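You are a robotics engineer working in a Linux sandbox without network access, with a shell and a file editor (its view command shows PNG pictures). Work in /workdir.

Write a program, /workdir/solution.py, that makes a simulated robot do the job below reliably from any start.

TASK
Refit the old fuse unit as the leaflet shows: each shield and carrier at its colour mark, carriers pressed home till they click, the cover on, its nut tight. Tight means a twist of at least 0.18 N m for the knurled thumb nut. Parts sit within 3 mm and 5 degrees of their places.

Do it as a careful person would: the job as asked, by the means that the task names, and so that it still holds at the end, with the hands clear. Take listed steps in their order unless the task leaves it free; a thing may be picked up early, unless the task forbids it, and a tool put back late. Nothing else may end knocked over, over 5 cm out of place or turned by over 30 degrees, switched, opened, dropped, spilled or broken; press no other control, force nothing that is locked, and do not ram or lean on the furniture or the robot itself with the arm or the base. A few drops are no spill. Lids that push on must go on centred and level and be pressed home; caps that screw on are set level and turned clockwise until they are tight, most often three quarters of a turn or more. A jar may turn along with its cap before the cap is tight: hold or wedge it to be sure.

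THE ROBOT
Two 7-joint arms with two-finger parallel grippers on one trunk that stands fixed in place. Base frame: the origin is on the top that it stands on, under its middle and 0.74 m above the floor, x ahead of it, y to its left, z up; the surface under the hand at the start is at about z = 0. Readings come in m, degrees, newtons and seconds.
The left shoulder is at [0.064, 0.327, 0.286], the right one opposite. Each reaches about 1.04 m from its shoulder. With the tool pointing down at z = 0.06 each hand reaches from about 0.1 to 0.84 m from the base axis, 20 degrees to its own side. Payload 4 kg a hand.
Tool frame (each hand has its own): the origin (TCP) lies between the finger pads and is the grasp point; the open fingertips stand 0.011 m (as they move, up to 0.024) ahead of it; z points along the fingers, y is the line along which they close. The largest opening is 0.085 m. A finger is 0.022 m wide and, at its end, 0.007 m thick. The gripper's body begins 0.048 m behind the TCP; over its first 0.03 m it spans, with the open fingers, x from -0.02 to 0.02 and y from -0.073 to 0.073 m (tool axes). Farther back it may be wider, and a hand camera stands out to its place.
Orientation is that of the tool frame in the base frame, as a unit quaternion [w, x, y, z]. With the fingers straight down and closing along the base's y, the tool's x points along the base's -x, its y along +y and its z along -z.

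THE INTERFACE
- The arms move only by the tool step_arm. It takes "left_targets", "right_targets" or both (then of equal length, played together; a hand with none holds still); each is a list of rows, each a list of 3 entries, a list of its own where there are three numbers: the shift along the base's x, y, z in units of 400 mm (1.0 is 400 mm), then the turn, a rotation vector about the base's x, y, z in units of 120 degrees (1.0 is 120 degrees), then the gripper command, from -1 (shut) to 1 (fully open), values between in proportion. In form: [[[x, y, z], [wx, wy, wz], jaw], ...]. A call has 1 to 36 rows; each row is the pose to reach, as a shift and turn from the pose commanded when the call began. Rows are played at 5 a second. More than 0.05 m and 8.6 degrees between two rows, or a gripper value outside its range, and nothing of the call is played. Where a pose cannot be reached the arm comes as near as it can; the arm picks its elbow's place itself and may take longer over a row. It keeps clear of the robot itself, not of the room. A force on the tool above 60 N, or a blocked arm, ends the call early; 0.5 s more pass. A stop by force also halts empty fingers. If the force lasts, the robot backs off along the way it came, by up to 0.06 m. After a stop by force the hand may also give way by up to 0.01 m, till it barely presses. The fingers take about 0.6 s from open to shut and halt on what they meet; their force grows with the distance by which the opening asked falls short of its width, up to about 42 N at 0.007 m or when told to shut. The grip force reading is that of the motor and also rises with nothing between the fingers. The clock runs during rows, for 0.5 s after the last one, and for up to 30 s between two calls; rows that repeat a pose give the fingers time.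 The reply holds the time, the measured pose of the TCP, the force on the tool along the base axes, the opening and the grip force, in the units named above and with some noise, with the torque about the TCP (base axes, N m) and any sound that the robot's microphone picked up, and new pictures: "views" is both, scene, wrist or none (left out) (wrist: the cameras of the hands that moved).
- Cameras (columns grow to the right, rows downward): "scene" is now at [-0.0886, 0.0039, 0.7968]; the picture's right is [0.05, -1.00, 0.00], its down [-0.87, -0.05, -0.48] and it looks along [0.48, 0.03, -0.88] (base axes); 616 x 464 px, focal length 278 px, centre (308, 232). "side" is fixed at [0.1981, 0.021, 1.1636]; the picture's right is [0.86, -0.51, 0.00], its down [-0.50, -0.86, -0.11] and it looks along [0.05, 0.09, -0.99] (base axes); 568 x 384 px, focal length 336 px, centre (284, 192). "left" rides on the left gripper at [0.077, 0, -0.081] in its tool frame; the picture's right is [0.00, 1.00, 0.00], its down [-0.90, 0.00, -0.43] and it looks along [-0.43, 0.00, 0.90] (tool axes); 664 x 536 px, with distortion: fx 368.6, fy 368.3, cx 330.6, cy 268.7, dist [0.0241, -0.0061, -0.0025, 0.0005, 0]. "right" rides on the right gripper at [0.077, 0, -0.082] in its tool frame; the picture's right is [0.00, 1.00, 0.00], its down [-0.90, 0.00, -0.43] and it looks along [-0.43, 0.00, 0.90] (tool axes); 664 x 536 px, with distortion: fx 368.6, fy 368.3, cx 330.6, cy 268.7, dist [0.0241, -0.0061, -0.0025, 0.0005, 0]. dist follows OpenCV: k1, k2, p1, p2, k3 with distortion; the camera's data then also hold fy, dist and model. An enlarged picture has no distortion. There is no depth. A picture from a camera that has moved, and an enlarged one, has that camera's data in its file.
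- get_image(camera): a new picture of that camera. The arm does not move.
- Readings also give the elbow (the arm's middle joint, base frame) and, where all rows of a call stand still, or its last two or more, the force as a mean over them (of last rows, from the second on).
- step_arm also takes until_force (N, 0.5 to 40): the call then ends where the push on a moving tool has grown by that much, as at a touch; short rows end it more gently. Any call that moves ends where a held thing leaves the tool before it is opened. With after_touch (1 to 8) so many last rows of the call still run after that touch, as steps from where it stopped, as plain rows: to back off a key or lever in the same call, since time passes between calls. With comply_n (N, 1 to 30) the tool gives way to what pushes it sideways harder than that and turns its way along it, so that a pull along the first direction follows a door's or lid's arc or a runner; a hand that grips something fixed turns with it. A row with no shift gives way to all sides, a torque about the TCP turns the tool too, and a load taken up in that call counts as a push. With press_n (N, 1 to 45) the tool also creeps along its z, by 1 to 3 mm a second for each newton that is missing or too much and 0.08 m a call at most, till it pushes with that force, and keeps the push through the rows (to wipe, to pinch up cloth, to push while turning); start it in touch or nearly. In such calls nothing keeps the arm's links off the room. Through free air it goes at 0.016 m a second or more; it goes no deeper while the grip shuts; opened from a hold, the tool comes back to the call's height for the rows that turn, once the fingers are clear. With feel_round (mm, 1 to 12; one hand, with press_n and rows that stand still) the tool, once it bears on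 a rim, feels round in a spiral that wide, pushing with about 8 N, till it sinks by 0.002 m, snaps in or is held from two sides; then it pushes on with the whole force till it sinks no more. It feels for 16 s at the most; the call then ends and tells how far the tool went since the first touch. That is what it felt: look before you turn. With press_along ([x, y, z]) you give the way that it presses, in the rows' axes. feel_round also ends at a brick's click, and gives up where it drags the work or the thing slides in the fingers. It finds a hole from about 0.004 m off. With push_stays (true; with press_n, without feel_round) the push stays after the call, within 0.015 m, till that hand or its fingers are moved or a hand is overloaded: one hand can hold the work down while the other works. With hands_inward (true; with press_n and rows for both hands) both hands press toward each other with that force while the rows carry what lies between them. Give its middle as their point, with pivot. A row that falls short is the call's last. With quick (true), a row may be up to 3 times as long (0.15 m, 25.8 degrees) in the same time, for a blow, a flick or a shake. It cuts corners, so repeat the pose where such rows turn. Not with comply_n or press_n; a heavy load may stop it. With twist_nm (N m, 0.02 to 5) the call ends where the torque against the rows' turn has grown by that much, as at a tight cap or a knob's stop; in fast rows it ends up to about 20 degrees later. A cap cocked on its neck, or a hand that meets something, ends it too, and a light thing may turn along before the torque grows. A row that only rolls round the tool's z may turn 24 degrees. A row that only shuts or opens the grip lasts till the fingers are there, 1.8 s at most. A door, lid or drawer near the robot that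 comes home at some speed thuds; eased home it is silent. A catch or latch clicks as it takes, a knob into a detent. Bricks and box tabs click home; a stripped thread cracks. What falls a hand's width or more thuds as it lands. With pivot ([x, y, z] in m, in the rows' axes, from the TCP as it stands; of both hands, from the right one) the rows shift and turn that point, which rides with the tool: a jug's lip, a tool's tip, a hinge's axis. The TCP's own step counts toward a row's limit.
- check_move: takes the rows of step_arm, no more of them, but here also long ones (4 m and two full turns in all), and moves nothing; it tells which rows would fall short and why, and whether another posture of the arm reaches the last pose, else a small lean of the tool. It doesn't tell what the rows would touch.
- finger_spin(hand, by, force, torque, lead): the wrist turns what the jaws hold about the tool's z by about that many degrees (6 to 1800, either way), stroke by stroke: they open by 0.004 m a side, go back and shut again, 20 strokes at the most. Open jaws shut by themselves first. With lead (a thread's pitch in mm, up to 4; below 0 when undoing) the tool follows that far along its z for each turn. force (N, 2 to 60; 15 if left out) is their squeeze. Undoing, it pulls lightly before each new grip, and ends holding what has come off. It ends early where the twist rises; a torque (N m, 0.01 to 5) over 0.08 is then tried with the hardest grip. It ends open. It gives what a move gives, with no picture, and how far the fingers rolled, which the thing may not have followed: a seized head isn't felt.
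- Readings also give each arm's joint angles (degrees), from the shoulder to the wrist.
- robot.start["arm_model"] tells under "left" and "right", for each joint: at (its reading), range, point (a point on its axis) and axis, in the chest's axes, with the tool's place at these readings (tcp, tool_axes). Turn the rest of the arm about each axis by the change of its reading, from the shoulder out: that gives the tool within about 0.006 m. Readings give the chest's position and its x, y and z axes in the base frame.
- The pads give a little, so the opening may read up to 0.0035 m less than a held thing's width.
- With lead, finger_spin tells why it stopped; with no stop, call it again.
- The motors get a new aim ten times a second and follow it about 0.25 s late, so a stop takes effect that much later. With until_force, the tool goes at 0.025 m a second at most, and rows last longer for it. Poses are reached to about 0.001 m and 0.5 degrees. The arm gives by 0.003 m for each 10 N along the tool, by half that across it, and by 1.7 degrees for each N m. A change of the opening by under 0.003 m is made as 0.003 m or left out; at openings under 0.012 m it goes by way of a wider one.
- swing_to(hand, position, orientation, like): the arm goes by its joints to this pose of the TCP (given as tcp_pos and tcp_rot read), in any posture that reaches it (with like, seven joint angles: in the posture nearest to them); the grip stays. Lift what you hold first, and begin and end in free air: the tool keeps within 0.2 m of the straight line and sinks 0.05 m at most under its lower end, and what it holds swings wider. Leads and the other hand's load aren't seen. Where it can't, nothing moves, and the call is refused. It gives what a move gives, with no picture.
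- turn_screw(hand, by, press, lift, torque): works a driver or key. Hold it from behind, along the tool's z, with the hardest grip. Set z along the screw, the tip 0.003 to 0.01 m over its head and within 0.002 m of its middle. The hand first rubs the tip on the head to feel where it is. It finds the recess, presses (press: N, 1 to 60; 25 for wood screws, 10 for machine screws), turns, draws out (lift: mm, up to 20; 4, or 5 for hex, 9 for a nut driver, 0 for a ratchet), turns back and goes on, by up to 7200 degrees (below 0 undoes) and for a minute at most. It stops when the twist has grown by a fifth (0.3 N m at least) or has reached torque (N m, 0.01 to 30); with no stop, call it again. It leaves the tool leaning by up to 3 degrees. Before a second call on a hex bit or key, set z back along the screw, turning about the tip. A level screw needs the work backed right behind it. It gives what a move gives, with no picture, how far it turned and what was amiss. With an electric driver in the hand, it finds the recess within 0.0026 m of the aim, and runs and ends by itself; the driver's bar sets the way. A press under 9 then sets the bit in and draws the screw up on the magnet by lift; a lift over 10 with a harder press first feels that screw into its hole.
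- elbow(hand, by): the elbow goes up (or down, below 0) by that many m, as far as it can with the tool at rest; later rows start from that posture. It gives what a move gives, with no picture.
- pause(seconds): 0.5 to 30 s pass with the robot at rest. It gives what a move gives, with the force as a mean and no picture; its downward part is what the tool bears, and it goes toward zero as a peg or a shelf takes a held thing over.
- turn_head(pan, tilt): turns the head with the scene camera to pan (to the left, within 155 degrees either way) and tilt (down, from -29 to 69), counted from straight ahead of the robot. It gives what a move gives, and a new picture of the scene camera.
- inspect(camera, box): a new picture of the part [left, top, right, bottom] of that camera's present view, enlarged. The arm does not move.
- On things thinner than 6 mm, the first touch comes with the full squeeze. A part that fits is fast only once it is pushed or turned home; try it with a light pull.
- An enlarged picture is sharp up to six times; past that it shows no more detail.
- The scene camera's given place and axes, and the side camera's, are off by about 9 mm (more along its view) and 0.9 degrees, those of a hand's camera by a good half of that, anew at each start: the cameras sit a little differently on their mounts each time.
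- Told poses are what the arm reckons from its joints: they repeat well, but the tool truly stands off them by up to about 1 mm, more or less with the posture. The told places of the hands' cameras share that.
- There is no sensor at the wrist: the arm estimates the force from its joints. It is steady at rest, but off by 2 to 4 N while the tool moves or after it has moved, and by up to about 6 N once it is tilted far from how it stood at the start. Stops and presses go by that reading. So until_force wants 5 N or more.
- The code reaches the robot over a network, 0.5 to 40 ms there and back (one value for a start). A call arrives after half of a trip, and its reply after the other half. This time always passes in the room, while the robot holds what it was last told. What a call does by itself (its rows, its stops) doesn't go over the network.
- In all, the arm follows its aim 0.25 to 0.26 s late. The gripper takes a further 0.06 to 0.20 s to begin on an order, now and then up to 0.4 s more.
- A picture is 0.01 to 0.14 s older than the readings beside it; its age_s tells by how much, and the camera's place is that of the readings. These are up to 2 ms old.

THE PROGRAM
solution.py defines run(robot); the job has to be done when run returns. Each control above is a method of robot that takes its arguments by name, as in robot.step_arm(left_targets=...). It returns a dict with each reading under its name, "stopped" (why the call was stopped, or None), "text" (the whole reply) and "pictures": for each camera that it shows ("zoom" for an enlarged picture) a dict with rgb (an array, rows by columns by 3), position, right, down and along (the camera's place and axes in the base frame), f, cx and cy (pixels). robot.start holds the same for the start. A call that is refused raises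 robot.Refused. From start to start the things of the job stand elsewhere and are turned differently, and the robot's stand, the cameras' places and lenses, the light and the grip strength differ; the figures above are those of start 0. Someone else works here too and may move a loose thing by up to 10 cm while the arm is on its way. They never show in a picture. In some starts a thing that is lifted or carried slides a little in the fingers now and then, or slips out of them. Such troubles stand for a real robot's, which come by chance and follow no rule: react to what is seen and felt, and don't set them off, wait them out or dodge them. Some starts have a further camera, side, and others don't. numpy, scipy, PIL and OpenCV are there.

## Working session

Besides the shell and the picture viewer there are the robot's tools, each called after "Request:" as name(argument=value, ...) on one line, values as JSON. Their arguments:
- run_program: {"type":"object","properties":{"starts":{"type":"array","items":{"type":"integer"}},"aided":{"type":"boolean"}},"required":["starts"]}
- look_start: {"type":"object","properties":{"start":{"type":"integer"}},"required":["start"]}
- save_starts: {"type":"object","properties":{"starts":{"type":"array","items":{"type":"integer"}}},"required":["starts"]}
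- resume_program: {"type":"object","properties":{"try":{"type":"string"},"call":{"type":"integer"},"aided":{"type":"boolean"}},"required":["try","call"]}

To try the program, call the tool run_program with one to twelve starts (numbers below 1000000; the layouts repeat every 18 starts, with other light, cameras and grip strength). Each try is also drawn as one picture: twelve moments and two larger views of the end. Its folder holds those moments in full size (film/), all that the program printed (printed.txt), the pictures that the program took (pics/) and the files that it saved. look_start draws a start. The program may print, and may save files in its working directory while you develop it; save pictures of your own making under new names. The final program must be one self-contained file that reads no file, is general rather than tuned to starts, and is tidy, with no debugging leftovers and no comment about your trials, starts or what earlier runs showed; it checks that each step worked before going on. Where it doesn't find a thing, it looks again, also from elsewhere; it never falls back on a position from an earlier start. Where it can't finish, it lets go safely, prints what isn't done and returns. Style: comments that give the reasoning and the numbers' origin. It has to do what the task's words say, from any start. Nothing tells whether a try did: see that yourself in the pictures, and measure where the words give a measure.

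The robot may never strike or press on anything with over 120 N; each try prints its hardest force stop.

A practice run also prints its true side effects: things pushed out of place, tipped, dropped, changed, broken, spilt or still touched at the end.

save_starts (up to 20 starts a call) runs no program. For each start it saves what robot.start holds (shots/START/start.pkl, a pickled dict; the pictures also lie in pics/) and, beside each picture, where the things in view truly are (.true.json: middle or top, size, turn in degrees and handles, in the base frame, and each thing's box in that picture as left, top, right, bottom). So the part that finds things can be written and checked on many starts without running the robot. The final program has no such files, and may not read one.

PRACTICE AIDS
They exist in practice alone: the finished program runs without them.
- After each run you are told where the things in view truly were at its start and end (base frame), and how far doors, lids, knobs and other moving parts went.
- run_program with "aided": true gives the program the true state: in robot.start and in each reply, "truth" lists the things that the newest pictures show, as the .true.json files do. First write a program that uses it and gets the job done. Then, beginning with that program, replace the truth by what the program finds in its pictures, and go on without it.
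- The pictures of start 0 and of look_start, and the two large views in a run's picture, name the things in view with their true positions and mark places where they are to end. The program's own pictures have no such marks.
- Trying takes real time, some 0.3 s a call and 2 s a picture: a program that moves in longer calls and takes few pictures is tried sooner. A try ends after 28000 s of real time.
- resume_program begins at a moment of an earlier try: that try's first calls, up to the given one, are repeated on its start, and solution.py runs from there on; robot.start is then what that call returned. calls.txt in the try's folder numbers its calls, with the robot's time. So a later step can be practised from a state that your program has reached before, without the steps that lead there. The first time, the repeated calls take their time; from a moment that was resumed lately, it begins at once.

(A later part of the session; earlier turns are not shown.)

```bash
cd /workdir && wc -l src/*.py && cat src/a_geometry.py src/b_models.py
```

```text
  174 src/a_geometry.py
  171 src/b_models.py
  317 src/c_arm.py
  256 src/d_sight.py
  227 src/e_find.py
  213 src/f_bench.py
  264 src/g_plan.py
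  169 src/h_scout.py
  195 src/i_job.py
 1986 total
"""Refit the old fuse unit: six shields, six carriers, the cover, then the thumb nut.

The head camera gives the overview. Each hand camera is calibrated on the unit, finds a
part once more just before it is gripped, and measures the held part against its seat.
A part that cannot go straight to its seat (it lies on its side, or too near an arm's foot,
or out of reach of the arm that reaches the seat) is first stood upright on a free spot.
Every step is checked by touch and by sight, and repeated from what is then seen.

Poses are 4 x 4 matrices in the base frame, in metres and radians.
"""
import itertools
import math
from dataclasses import dataclass, field, replace
from functools import cached_property, lru_cache

import cv2
import numpy as np
from scipy.optimize import least_squares, linear_sum_assignment
from scipy.sparse.csgraph import dijkstra
from scipy.spatial.transform import Rotation

MM = 0.001
DEG = math.pi / 180
UP = np.array([0.0, 0.0, 1.0])


class Setback(Exception):
    """A step did not work; the caller recovers, looks again and tries anew."""


# ---------------------------------------------------------------------------- geometry

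def frame(position=(0, 0, 0), turn=(0, 0, 0)):
    """The pose with this position and this rotation vector."""
    pose = np.eye(4)
    pose[:3, :3] = cv2.Rodrigues(np.array(turn, float))[0]
    pose[:3, 3] = position
    return pose


def frame_of(position, x_axis, z_axis):
    """The pose with this z axis, and with its x axis as near to the given one as can be."""
    z_axis = normed(z_axis)
    y_axis = normed(np.cross(z_axis, x_axis))
    pose = np.eye(4)
    pose[:3] = np.column_stack([np.cross(y_axis, z_axis), y_axis, z_axis, position])
    return pose


def yawed(angle, position=(0, 0, 0)):
    return frame(position, (0, 0, angle))


def raised(pose, height):
    return frame((0, 0, height)) @ pose


def inverse(pose):
    return np.linalg.inv(pose)


def carried(pose, points):
    """Points given in a pose's own frame, in the frame that the pose is given in."""
    return np.asarray(points) @ pose[:3, :3].T + pose[:3, 3]


def normed(vectors):
    return np.asarray(vectors) / (np.linalg.norm(vectors, axis=-1, keepdims=True) + 1e-12)


def rotation_vector(pose):
    return Rotation.from_matrix(pose[:3, :3]).as_rotvec()


def apart(first, second):
    """The distance and the angle between two poses."""
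    step = inverse(first) @ second
    return np.linalg.norm(step[:3, 3]), np.linalg.norm(rotation_vector(step))


def circle(sides):
    angles = np.arange(sides) * 2 * math.pi / sides
    return np.column_stack([np.cos(angles), np.sin(angles)])


SQUARE = np.array([[1.0, 1.0], [-1.0, 1.0], [-1.0, -1.0], [1.0, -1.0]])


def signed_distance(points, pose, half, cylinder):
    """How far points lie from the surface of a box or a cylinder (or of several); below zero inside."""
    beyond = np.abs((points - pose[..., None, :3, 3]) @ pose[..., :3, :3])
    beyond[..., 0] = np.where(cylinder[..., None], np.hypot(beyond[..., 0], beyond[..., 1]), beyond[..., 0])
    beyond[..., 1] -= cylinder[..., None] * 10
    beyond -= half[..., None, :]
    return np.linalg.norm(np.maximum(beyond, 0), axis=-1) + np.minimum(beyond.max(-1), 0)


@dataclass(eq=False)
class Solid:
    """A box, or a cylinder along its own z, by its middle and its half sizes."""
    pose: np.ndarray
    half: np.ndarray
    cylinder: bool = False

    def at(self, pose):
        return Solid(pose @ self.pose, self.half, self.cylinder)

    def grown(self, margin):
        return Solid(self.pose, self.half + margin, self.cylinder)

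    @property
    def rim(self):
        return (circle(20) if self.cylinder else SQUARE) * self.half[:2]

    @property
    def corners(self):
        levels = [np.column_stack([self.rim, np.full(len(self.rim), z)])
                  for z in (-self.half[2], self.half[2])]
        return carried(self.pose, np.vstack(levels))

    def distance(self, point):
        return signed_distance(point, self.pose, self.half, np.asarray(self.cylinder))[0]

    def hides(self, eye, points):
        """Which points the solid (a cylinder counts as its box) hides from the eye."""
        start = (eye - self.pose[:3, 3]) @ self.pose[:3, :3]
        rays = (points - eye) @ self.pose[:3, :3] + 1e-12
        cuts = np.stack([(-self.half - start) / rays, (self.half - start) / rays])
        enter, leave = cuts.min(0).max(-1), cuts.max(0).min(-1)
        return (enter < leave) & (enter < 1) & (enter > 0)

    def balls(self):
        """Rows of x, y, z, radius that stand for the solid: balls inside it, and its corners."""
        radius = self.half.min()
        spans = [np.linspace(radius - half, half - radius, 1 + math.ceil((half / radius - 1) * 1.5))
                 for half in self.half]
        middles = carried(self.pose, list(itertools.product(*spans)))
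        corners = self.corners[::2 if self.cylinder else 1]
        return np.vstack([np.column_stack([middles, np.full(len(middles), radius)]),
                          np.column_stack([corners, np.zeros(len(corners))])])


def box(x, y, z, cylinder=False):
    """A solid from its spans along x, y and z, in millimetres."""
    spans = np.array([x, y, z], float) * MM
    return Solid(frame(spans.mean(1)), np.abs(spans[:, 1] - spans[:, 0]) / 2, cylinder)


def post(radius, z):
    """An upright cylinder round the z axis, in millimetres."""
    return box((-radius, radius), (-radius, radius), z, cylinder=True)


def rod(start, end, radius):
    """A cylinder between two points, in metres."""
    axis = np.subtract(end, start)
    pose = frame_of(np.add(start, end) / 2, np.eye(3)[np.argmin(np.abs(axis))], axis)
    return Solid(pose, np.array([radius, radius, np.linalg.norm(axis) / 2]), cylinder=True)


def placed(solids, pose, margin=0.0):
    return [solid.at(pose).grown(margin) for solid in solids]


def gaps(clusters, solids):
    """For each solid and each cluster of balls, the least distance; over 30 mm, a lower bound."""
    shapes = [np.array([getattr(solid, name) for solid in solids]) for name in ("pose", "half", "cylinder")]
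    middles = clusters[..., :3].mean(1)
    bounds = (np.linalg.norm(clusters[..., :3] - middles[:, None], axis=2) + clusters[..., 3]).max(1)
    least = signed_distance(middles, *shapes) - bounds
    solid, cluster = np.nonzero(least < 30 * MM)
    near = signed_distance(clusters[cluster, :, :3], *(shape[solid] for shape in shapes))
    least[solid, cluster] = (near - clusters[cluster, :, 3]).min(1)
    return least


# ---------------------------------------------------------------------------- shapes
# Sizes are in millimetres and were measured in calibrated pictures and by touch.

# A point on an edge: its direction, the normals of the two faces that meet there, the way
# to its darker side if that is known, whether it shows even when both faces are in view,
# and the radius to which it is rounded.
EDGE = np.dtype([("point", float, 3), ("along", float, 3), ("faces", float, (2, 3)),
                 ("dark", float, 3), ("crease", bool), ("rounding", float)])


def edge(start, end, faces, dark=(0, 0, 0), crease=True, rounding=0.0):
    """Points along one edge, clear of its corners; long edges get them more thinly."""
    length = np.linalg.norm(end - start)
    count = max(1, round(2.5 * math.sqrt(length / MM)) - 3)
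    shares = np.arange(1, count + 1)[:, None] / (count + 1)
    points = np.zeros(count, EDGE)
    points["point"], points["along"] = start + shares * (end - start), (end - start) / length
    points["faces"], points["dark"], points["crease"], points["rounding"] = faces, dark, crease, rounding
    return points


def moved_edges(edges, pose):
    edges = edges.copy()
    for name in ("point", "along", "faces", "dark"):
        edges[name] = edges[name] @ pose[:3, :3].T
    edges["point"] += pose[:3, 3]
    return edges


def solid_edges(solid, rounding=0.0):
    """A solid's edges. The points of a rounded edge lie on the axis of its rounding."""
    low, high = np.split(solid.grown(-rounding).corners, 2)
    axis = solid.pose[:3, 2]
    sides = normed(np.cross(np.roll(low, -1, 0) - low, axis))
    return np.concatenate([edge(start, end, (sides[i - 1], face), crease=sharp and not rounding, rounding=rounding)
                           for i in range(len(low)) for start, end, face, sharp in (
                               (low[i - 1], low[i], -axis, True), (high[i - 1], high[i], axis, True),
                               (low[i], high[i], sides[i], not solid.cylinder))])


def patch_edges(solid, face=1):
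    """The rim of a hole or of a printed patch on a solid's top (1) or bottom (-1): dark inside."""
    rim = np.split(solid.corners, 2)[face > 0]
    axis = solid.pose[:3, 2]
    return np.concatenate([edge(start, end, (face * axis,) * 2, normed(np.cross(axis, end - start)))
                           for start, end in zip(np.roll(rim, 1, 0), rim)])


# The ways in which a box can lie.
FLAT, OVER = frame(), frame(turn=(0, math.pi, 0))
ON_SIDE, ON_END = frame(turn=(0, math.pi / 2, 0)), frame(turn=(math.pi / 2, 0, 0))


@dataclass(eq=False)
class Kind:
    """A kind of loose thing. Its z is up when it is fitted, and it is gripped along its y."""
    name: str
    solids: list                 # its body first, round the origin
    rests: tuple = (FLAT,)       # the ways in which it can lie
    holes: list = field(default_factory=list)
    rounding: float = 0.0        # of its body's edges
    reversible: bool = False     # the same when turned over
    grip_depth: float = 0.0      # how far the fingertips go below the body's middle
    seat_height: float = 0.0     # of the body's middle over the unit's face, when fitted

    @cached_property
    def edges(self):
        return np.concatenate([solid_edges(self.solids[0], self.rounding), *map(solid_edges, self.solids[1:])]
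                              + [patch_edges(hole, face) for hole in self.holes for face in (1, -1)])

    @cached_property
    def cores(self):
        """Its boxes, shrunk so that they hide its far edges and not its near ones."""
        return [solid.grown(-0.4 * MM - (solid is self.solids[0]) * self.rounding / 2)
                for solid in self.solids if not solid.cylinder]

    @cached_property
    def corners(self):
        return np.vstack([solid.corners for solid in self.solids])

    @property
    def half(self):
        return self.solids[0].half

    def lowest(self, pose):
        return carried(pose, self.corners)[:, 2].min()

    def resting(self, turn, x, y, level):
        """The pose of such a thing when it stands turned like this on a surface at this level."""
        pose = frame((x, y, 0))
        pose[:3, :3] = turn[:3, :3]
        return raised(pose, level - self.lowest(pose))


BLADE_SPOTS = (-15, 15)
SHIELD = Kind("shield", [box((-13, 13), (-26, 26), (-6, 6))], (FLAT, ON_SIDE, ON_END),
              [box((-5.5, 5.5), (y - 1.75, y + 1.75), (-6, 6)) for y in BLADE_SPOTS], 1.3 * MM, reversible=True,
              grip_depth=1.3 * MM, seat_height=2 * MM)    # its pocket is 4 mm deep
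CARRIER = Kind("carrier", [box((-11, 11), (-24, 24), (-13, 13))]
               + [box((-5, 5), (y - 1.3, y + 1.3), (-31, -13)) for y in BLADE_SPOTS],
               (FLAT, ON_SIDE, OVER, ON_END), rounding=2.1 * MM, grip_depth=6 * MM, seat_height=21 * MM)
COVER = Kind("cover", [box((-135, 135), (-37, 37), (-21.5, 21.5))]
             + [box((x - 25, x + 25), (-7, 7), (21.5, 36.5)) for x in (-67, 67)],
             holes=[post(3.5, (18, 21.5))], grip_depth=0.0, seat_height=21.5 * MM)
NUT = Kind("nut", [post(13, (-7.5, 7.5))], (FLAT, ON_END), [post(3, (-7.5, 7.5))], reversible=True,
           grip_depth=4 * MM, seat_height=50.5 * MM)
HOLDER = Kind("holder", [box((-75, 75), (-70, 70), (-11, 11))])


@dataclass(eq=False)
class Thing:
    """A loose thing as it was last seen."""
    kind: Kind
    colour: str
    pose: np.ndarray
    match: float = 0.0           # how well the picture bore it out, from 0 to 1
    grain: float = MM            # the size of a pixel on it
    seated: bool = False
    shades: tuple = ()           # of a white or grey part: how white each view found it

    def __str__(self):
        return f"{self.colour} {self.kind.name}".strip()

    @property
    def place(self):
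        return self.pose[:3, 3]

    @property
    def trust(self):
        return self.match / math.sqrt(self.grain)

    def solids(self, margin=0.0):
        return placed(self.kind.solids, self.pose, margin)

    def add_shades(self, shades):
        """A shadow can make white look grey, so all views of a pale part have a say."""
        self.shades += shades
        if self.shades:
            self.colour = "white" if np.mean(self.shades) > 0 else "grey"


# The unit. Its frame stands on its face at the foot of the stud, x toward the main switch.
FACE_HEIGHT = 42 * MM
WAYS = (-108, -66, -24, 24, 66, 108)
CASE = box((-154, 204.5), (-61.5, 47.5), (-30, 0))
BOARD = box((-172, 222), (-77, 63), (-42, -30))
SWITCH = box((155, 195), (-30, 30), (0, 12))
LEVER = box((164, 186), (-24, 0), (12, 28))
STUD = post(2.75, (0, 51))
RIBS = [box((-132, 132), (side * 37.5, side * 41), (0, 3)) for side in (-1, 1)]
MARKS = [box((x - 18.5, x + 18.5), (-52.5, -41.6), (0.2, 0.2)) for x in WAYS]
POCKETS = [box((x - 13.5, x + 13.5), (-26.5, 26.5), (-4, 0)) for x in WAYS]
SLOTS = [box((x - 6, x + 6), (y - 2.4, y + 2.4), (-4, -4)) for x in WAYS for y in BLADE_SPOTS]
UNIT_SOLIDS = [CASE, BOARD, SWITCH, LEVER, STUD, *RIBS]
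UNIT_EDGES = np.concatenate([patch_edges(patch) for patch in MARKS + POCKETS + SLOTS])

# The leaflet leans on its stand like a tent, 420 wide, 193 deep and 265 high. Its frame stands on
# the middle of its front foot, x away from the robot.
LEAFLET_HALF_WIDTH = 210
LEAFLET_SOLIDS = [box((-2, 2), (-LEAFLET_HALF_WIDTH, LEAFLET_HALF_WIDTH), (0, math.hypot(run, 265)))
                  .at(frame((foot * MM, 0, 0), (0, math.atan2(run, 265), 0)))
                  for foot, run in ((0, 125), (193, -68))]

# The robot's own mast: foot, ball joint, bracket, pole and head.
MAST = [post(51, (0, 36)), post(36, (36, 90)), box((-130, 74), (-24, 24), (82, 108)),
        rod((0.02, 0, 0.1), (-0.13, 0, 0.75), 0.025), box((-200, -30), (-90, 90), (720, 880))]
TABLE = box((-100, 800), (-1300, 1300), (-100, 0))
WALL = box((720, 900), (-1500, 1500), (0, 1500))
CLUTTER = box((-100, 800), (-1300, 1300), (0, 60))    # any loose thing, seen or not, is lower
```

```bash
cd /workdir && cat src/c_arm.py
```

```text
# ---------------------------------------------------------------------------- the arms

FULL_OPENING = 85 * MM
PAD_HALF_WIDTH = 11 * MM
CLEAR = 1.5 * MM     # the least that the hand keeps from anything, on top of that thing's own margin


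def tip_reach(opening):
    """How far the fingertips stand ahead of the TCP.

    They swing on a link; this arc gives the stated 11 mm when open and 24 mm at the most.
    """
    return math.sqrt((57.15 * MM) ** 2 - (opening / 2 - 5.4 * MM) ** 2) - 32.5 * MM


def finger_solids(opening):
    """Tips, pads and knuckles in the tool frame: stated sizes, the rest from pictures."""
    tip, inner = tip_reach(opening) / MM, opening / 2 / MM
    return [box((-width, width), (side * inner, side * (inner + thickness)), z)
            for side in (-1, 1)
            for width, thickness, z in ((11, 7, (tip - 7, tip)), (11, 13, (tip - 40, tip - 6)),
                                        (18, 31, (-60, tip - 40)))]


# The gripper's body, its neck, a plug on the neck, the camera and the camera's housing.
PALM = [box((-20, 20), (-73, 73), (-95, -48)), post(42, (-200, -90)),
        box((-53, -30), (-18, 18), (-125, -80)), box((60, 101), (-17, 17), (-118, -77)),
        box((35, 83), (-46, 46), (-186, -138))]
PALM_BALLS = np.vstack([solid.balls() for solid in PALM])

# Upper arm, forearm and wrist run between these joints. The links are 46 mm in radius; the
# rest is for their bends and for the elbow, whose place the arm picks by itself.
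LINKS = ((1, 3, 0.068), (3, 5, 0.062), (5, 6, 0.054))


@lru_cache
def hand_balls(opening, kind=None, grip=None):
    """The hand, and a thing of this kind in this grip, as balls in the tool frame."""
    load = placed(kind.solids, grip.pose) if kind else []
    return np.vstack([PALM_BALLS] + [solid.balls() for solid in finger_solids(opening) + load])


def balls_at(balls, poses):
    middles = np.einsum("nij,bj->nbi", poses[:, :3, :3], balls[:, :3]) + poses[:, None, :3, 3]
    return np.concatenate([middles, np.broadcast_to(balls[:, 3:], (*middles.shape[:2], 1))], 2)


class Chain:
    """One arm's kinematics from the robot's own arm model. A posture is seven joint angles."""

    def __init__(self, start, side):
        model = start["arm_model"][side]
        axes = np.array(start["chest axes"])
        chest = frame_of(start["chest position"], axes[0], axes[2])
        self.home, self.limits = np.radians(model["at"]), np.radians(model["range"])
        self.points = carried(chest, model["point"])
        self.axes = normed(np.array(model["axis"]) @ chest[:3, :3].T)
        self.tool = chest @ frame_of(model["tcp"], model["tool_axes"][0], model["tool_axes"][2])
        # With all joints at zero the arm stands straight up, which shows its lengths.
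        self.upright, joints, axes = (value[0] for value in self.forward(np.zeros(7)))
        self.signs = np.sign(axes.sum(1))
        self.shoulder = np.array([*joints[0, :2], joints[1, 2]])
        self.lengths = np.diff([*joints[[1, 3, 5], 2], self.upright[2, 3]])

    def forward(self, postures):
        """For each posture the tool's pose, a point on each joint, and each joint's axis."""
        turns = np.atleast_2d(postures) - self.home
        poses = np.tile(np.eye(4), (len(turns), 1, 1))
        joints, axes = np.empty((2, len(turns), 7, 3))
        for index, (point, axis) in enumerate(zip(self.points, self.axes)):
            joints[:, index] = poses[:, :3, :3] @ point + poses[:, :3, 3]
            axes[:, index] = poses[:, :3, :3] @ axis
            step = Rotation.from_rotvec(turns[:, index, None] * axis).as_matrix()
            poses[:, :3, :3] = poses[:, :3, :3] @ step
            poses[:, :3, 3] = joints[:, index] - poses[:, :3, :3] @ point
        return poses @ self.tool, joints, axes

    def follow(self, postures, pose):
        """Bring postures to a near pose with the least joint motion; tell which got there."""
        for _ in range(5):
            poses, joints, axes = self.forward(postures)
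            turns = Rotation.from_matrix(pose[:3, :3] @ poses[:, :3, :3].transpose(0, 2, 1))
            misses = np.hstack([pose[:3, 3] - poses[:, :3, 3], 0.3 * turns.as_rotvec()])
            rates = np.concatenate([np.cross(axes, poses[:, None, :3, 3] - joints), 0.3 * axes], 2)
            damped = rates.transpose(0, 2, 1) @ rates + 1e-5 * np.eye(6)
            postures = postures + (rates @ np.linalg.solve(damped, misses[..., None]))[..., 0]
        return postures, np.linalg.norm(misses, axis=1) < 0.2 * MM

    def slack(self, postures):
        """How far the tightest joint is from where it should stop.

        Near a limit the arm would swing its elbow elsewhere, so 4 degrees are kept from it.
        The elbow's bend follows from the reach alone, and may come closer.
        """
        spare = np.minimum(postures - self.limits[:, 0], self.limits[:, 1] - postures)
        return (spare - np.array([4, 4, 4, 0.7, 4, 4, 4]) * DEG).min(-1)

    def postures(self, pose):
        """Postures for a tool pose, with the elbow up or swung aside by up to 60 degrees."""
        upper, fore, hand = self.lengths
        wrist = pose[:3, 3] - hand * pose[:3, 2] - self.shoulder
        span = np.linalg.norm(wrist)
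        # The elbow's limit keeps the wrist 0.243 m from the shoulder.
        if not 0.245 < span < upper + fore - 0.01:
            return np.zeros((0, 7))
        above, aside, toward = frame_of((0, 0, 0), UP, wrist)[:3, :3].T
        along = (span ** 2 + upper ** 2 - fore ** 2) / (2 * span)
        swings = np.arange(-60, 61, 20)[:, None] * DEG
        elbows = along * toward + math.sqrt(upper ** 2 - along ** 2) * (
            np.cos(swings) * above + np.sin(swings) * aside)
        hinges = normed(np.cross(elbows, wrist - elbows))
        first, second = (np.stack([np.cross(hinges, link), hinges, link], 2)
                         for link in (normed(elbows), normed(wrist - elbows)))
        bend = np.full((len(swings), 1), math.acos(first[0, :, 2] @ second[0, :, 2]))
        last = second.transpose(0, 2, 1) @ pose[:3, :3] @ self.upright[:3, :3].T
        found = np.vstack([np.hstack([shoulder, bend, roll])
                           for shoulder in self.ball_joint(first) for roll in self.ball_joint(last)])
        # That ignores the few millimetres of offset between the links; follow() takes them up.
        found, reached = self.follow(found * self.signs, pose)
        found = (found + math.pi) % (2 * math.pi) - math.pi
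        # Keeping the shoulder's turn and both links' rolls small keeps all postures in one family,
        # with short ways between them, and none that reaches round behind the mast.
        untwisted = (np.abs(found[:, [0, 2, 4]]) < np.array([128, 92, 120]) * DEG).all(1)
        return found[reached & untwisted & (self.slack(found) > 0)]

    @staticmethod
    def ball_joint(turns):
        """The two sets of roll, bend, roll angles that give each rotation."""
        angles = np.column_stack([np.arctan2(turns[:, 1, 2], turns[:, 0, 2]),
                                  np.arccos(np.clip(turns[:, 2, 2], -1, 1)),
                                  np.arctan2(turns[:, 2, 1], -turns[:, 2, 0])])
        return angles, angles * [1, -1, 1] + [math.pi, 0, math.pi]

    def link_balls(self, joints):
        """The links as balls, for each set of joint points, from the middle of the upper arm on."""
        shares = np.linspace(1 / 6, 1, 6)[:, None]
        links = [np.concatenate([joints[:, [start]] * (1 - shares) + joints[:, [end]] * shares,
                                 np.full((len(joints), len(shares), 1), radius)], 2)
                 for start, end, radius in LINKS]
        return np.concatenate(links, 1)[:, 2:]

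    def solids(self, posture, opening):
        """The moving part of the arm as solids."""
        pose, joints, _ = (value[0] for value in self.forward(posture))
        links = [rod(joints[start], joints[end], radius).grown(np.array([0, 0, 0.05]))
                 for start, end, radius in LINKS]
        return links + placed(PALM + finger_solids(opening), pose)

    @cached_property
    def foot(self):
        """The column under the shoulder, with the socket block at its back."""
        return placed([post(49, (0, 200)), box((-72, 0), (-40, 40), (0, 90)), post(64, (200, 335))],
                      frame((*self.shoulder[:2], 0)))


def effort(start, ends):
    """The cost of going from one posture to others.

    The longest joint travel sets the time; an elbow that ends swung aside costs extra.
    """
    travel = np.abs(ends - start)
    return travel.max(-1) + 0.2 * travel.sum(-1) + 0.5 * np.abs(ends[..., 2])


class Arm:
    """One arm: its readings, its moves and what it holds."""

    def __init__(self, robot, side):
        self.robot, self.side, self.chain = robot, side, Chain(robot.start, side)
        self.asked_opening = FULL_OPENING
        self.load = None           # the Thing in the fingers
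        self.grip = None           # how it is held
        self.correction = None     # from the camera's told place to its true one
        self.read(robot.start)
        # Where the camera sits on the tool, as told; it gives the tool's pose for a picture.
        self.mount = inverse(self.pose) @ camera_pose(robot.start["pictures"][side])

    def read(self, reply):
        w, x, y, z = reply[f"{self.side}_tcp_rot"]
        self.pose = frame(reply[f"{self.side}_tcp_pos"], Rotation.from_quat([x, y, z, w]).as_rotvec())
        self.posture = np.radians(reply[f"{self.side}_joint angles"])
        self.opening = reply[f"{self.side}_gripper_width"]
        self.reply = reply

    def call(self, control, **arguments):
        """Run a control, and raise a Setback if it is refused or if the load is gone after it."""
        try:
            self.read(control(**arguments))
        except self.robot.Refused as reason:
            raise Setback(f"refused: {reason}") from None
        # The pads give by up to 3.5 mm; less than that, and the fingers have shut on nothing.
        if self.load and self.opening < self.grip.width - 5 * MM:
            raise Setback(f"the {self.load} left the fingers")

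    def rows(self, steps, **options):
        """Play rows, each a shift and a rotation vector from the pose now commanded."""
        jaw = 2 * self.asked_opening / FULL_OPENING - 1
        rows = [[[float(value) / 0.4 for value in step[:3]],
                 [float(value) / (120 * DEG) for value in step[3:]], float(jaw)] for step in steps]
        self.call(self.robot.step_arm, **{f"{self.side}_targets": rows}, **options)

    def shift(self, offset, turn=(0, 0, 0), stride=25 * MM, **options):
        """Move in a straight line, and rest for a row so that the arm catches up."""
        count = math.ceil(max(np.linalg.norm(offset) / stride, np.linalg.norm(turn) / (7 * DEG), 1))
        shares = np.append(np.linspace(0, 1, min(count, 35) + 1)[1:], 1)
        self.rows(shares[:, None] * np.append(offset, turn), **options)

    def line(self, pose, **options):
        self.shift(pose[:3, 3] - self.pose[:3, 3], rotation_vector(pose @ inverse(self.pose)), **options)

    def settle(self, pose):
        """Take out the last of the miss at a pose; the joints stick, and stop up to 1 mm short."""
        for _ in range(3):
            distance, angle = apart(self.pose, pose)
            if distance < 0.25 * MM and angle < 0.2 * DEG:
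                return
            self.line(pose)

    def set_fingers(self, opening):
        if min(opening, FULL_OPENING) != self.asked_opening:
            self.asked_opening = min(opening, FULL_OPENING)
            self.rows(np.zeros((2, 6)))

    def look(self):
        """A new view from the hand's camera, which also tells where the tool now stands."""
        view = View(self.robot.get_image(camera=self.side)["pictures"][self.side], self.correction)
        self.pose = view.told @ inverse(self.mount)
        return view

    def hand_solids(self):
        """The fingers and their load, where they are now."""
        load = placed(self.load.kind.solids, self.grip.pose) if self.load else []
        return placed(finger_solids(self.opening) + load, self.pose)

    def balls(self):
        return hand_balls(self.opening, self.load.kind, self.grip) if self.load else hand_balls(self.opening)

    def reach(self, pose, lift, balls, solids):
        """Postures with the tool shifted off a pose by `lift`, from which it can go straight there."""
        levels = np.array([frame(share * lift) @ pose for share in np.linspace(1, 0, 4)])
        if gaps(balls_at(balls, levels), solids).min() < CLEAR:
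            return np.zeros((0, 7))
        tops = track = self.chain.postures(levels[0])
        if not len(tops):
            return tops
        room = np.full(len(tops), np.inf)
        for level in levels:
            track, good = self.chain.follow(track, level)
            good &= (self.chain.slack(track) > 0) & (np.abs(track - tops).max(1) < 35 * DEG)
            links = self.chain.link_balls(self.chain.forward(track)[1])
            room = np.minimum(room, np.where(good, gaps(links, solids).min(0), -1))
        # Postures that are much more cramped than the best are left out.
        return tops[room > np.clip(0.7 * room.max(), 0, 20 * MM)]

    def clearances(self, postures, balls, solids):
        """For each posture and each solid, how far the arm stays from it."""
        poses, joints, _ = self.chain.forward(postures)
        return np.minimum(gaps(balls_at(balls, poses), solids), gaps(self.chain.link_balls(joints), solids)).T

    def route(self, start, goal, balls, solids):
        """Postures that lead to the goal along straight joint lines clear of the solids, or None."""
        ends = np.array([start, goal])
        # 12 mm to spare, except round solids that the ends themselves are nearer to.
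        wanted = np.minimum(12 * MM, self.clearances(ends, balls, solids).min(0) - 1 * MM)

        def clear(first, last):
            count = 2 + int(np.abs(last - first).max() / (2 * DEG))
            return (self.clearances(np.linspace(first, last, count), balls, solids) > wanted).all()

        if clear(start, goal):
            return [goal]
        # Ways round: the direct way with the arm raised high, where the wrist is free to turn; the
        # direct way lifted by several heights; and postures scattered about those.
        stops = []
        for posture in np.linspace(start, goal, 5):
            stops += [np.array([share * posture[0], *np.radians([20, 0, 80]), *posture[4:]]) for share in (1, 0.5)]
            pose = self.chain.forward(posture)[0][0]
            for height in (0.04, 0.09, 0.16, 0.25):
                posture = self.chain.follow(posture, raised(pose, height))[0][0]
                stops.append(posture)
        scatter = np.random.default_rng(0).normal
        stops = np.vstack([stops, *(scatter(stops, size * DEG) for size in (8, 15, 25, 35))])
        stops = stops[(self.chain.slack(stops) > 0) & (self.clearances(stops, balls, solids) > wanted).all(1)]
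        nodes = np.vstack([ends, stops])
        costs = effort(nodes[:, None], nodes[None]) ** 1.2 + 0.5
        for _ in range(150):
            previous = dijkstra(costs, indices=1, return_predecessors=True)[1]
            if previous[0] < 0:
                break
            path = [0]
            while path[-1] != 1:
                path.append(previous[path[-1]])
            blocked = next((leg for leg in zip(path, path[1:]) if not clear(*nodes[list(leg)])), None)
            if blocked is None:
                return list(nodes[path[1:]])
            costs[blocked] = costs[blocked[::-1]] = np.inf
        return None

    def swing(self, goal):
        """Go along the straight joint line to a posture."""
        poses = self.chain.forward(np.linspace(self.posture, goal, 15))[0]
        path = poses[:, :3, 3]
        # swing_to keeps the tool within 0.2 m of the straight line and at most 0.05 m under
        # its lower end. A line that strays farther is halved, so that it is still followed.
        strays = np.linalg.norm(path - np.linspace(path[0], path[-1], 15), axis=1).max() > 0.17
        if strays or path[:, 2].min() < min(path[0, 2], path[-1, 2]) - 0.04:
            self.swing((self.posture + goal) / 2)
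            self.swing(goal)
            return
        x, y, z, w = Rotation.from_matrix(poses[-1, :3, :3]).as_quat().tolist()
        self.call(self.robot.swing_to, hand=self.side, position=path[-1].tolist(),
                  orientation=[w, x, y, z], like=np.degrees(goal).tolist())
        distance, angle = apart(self.pose, poses[-1])
        if distance > 10 * MM or angle > 3 * DEG:
            raise Setback(f"the {self.side} arm stopped short")
```

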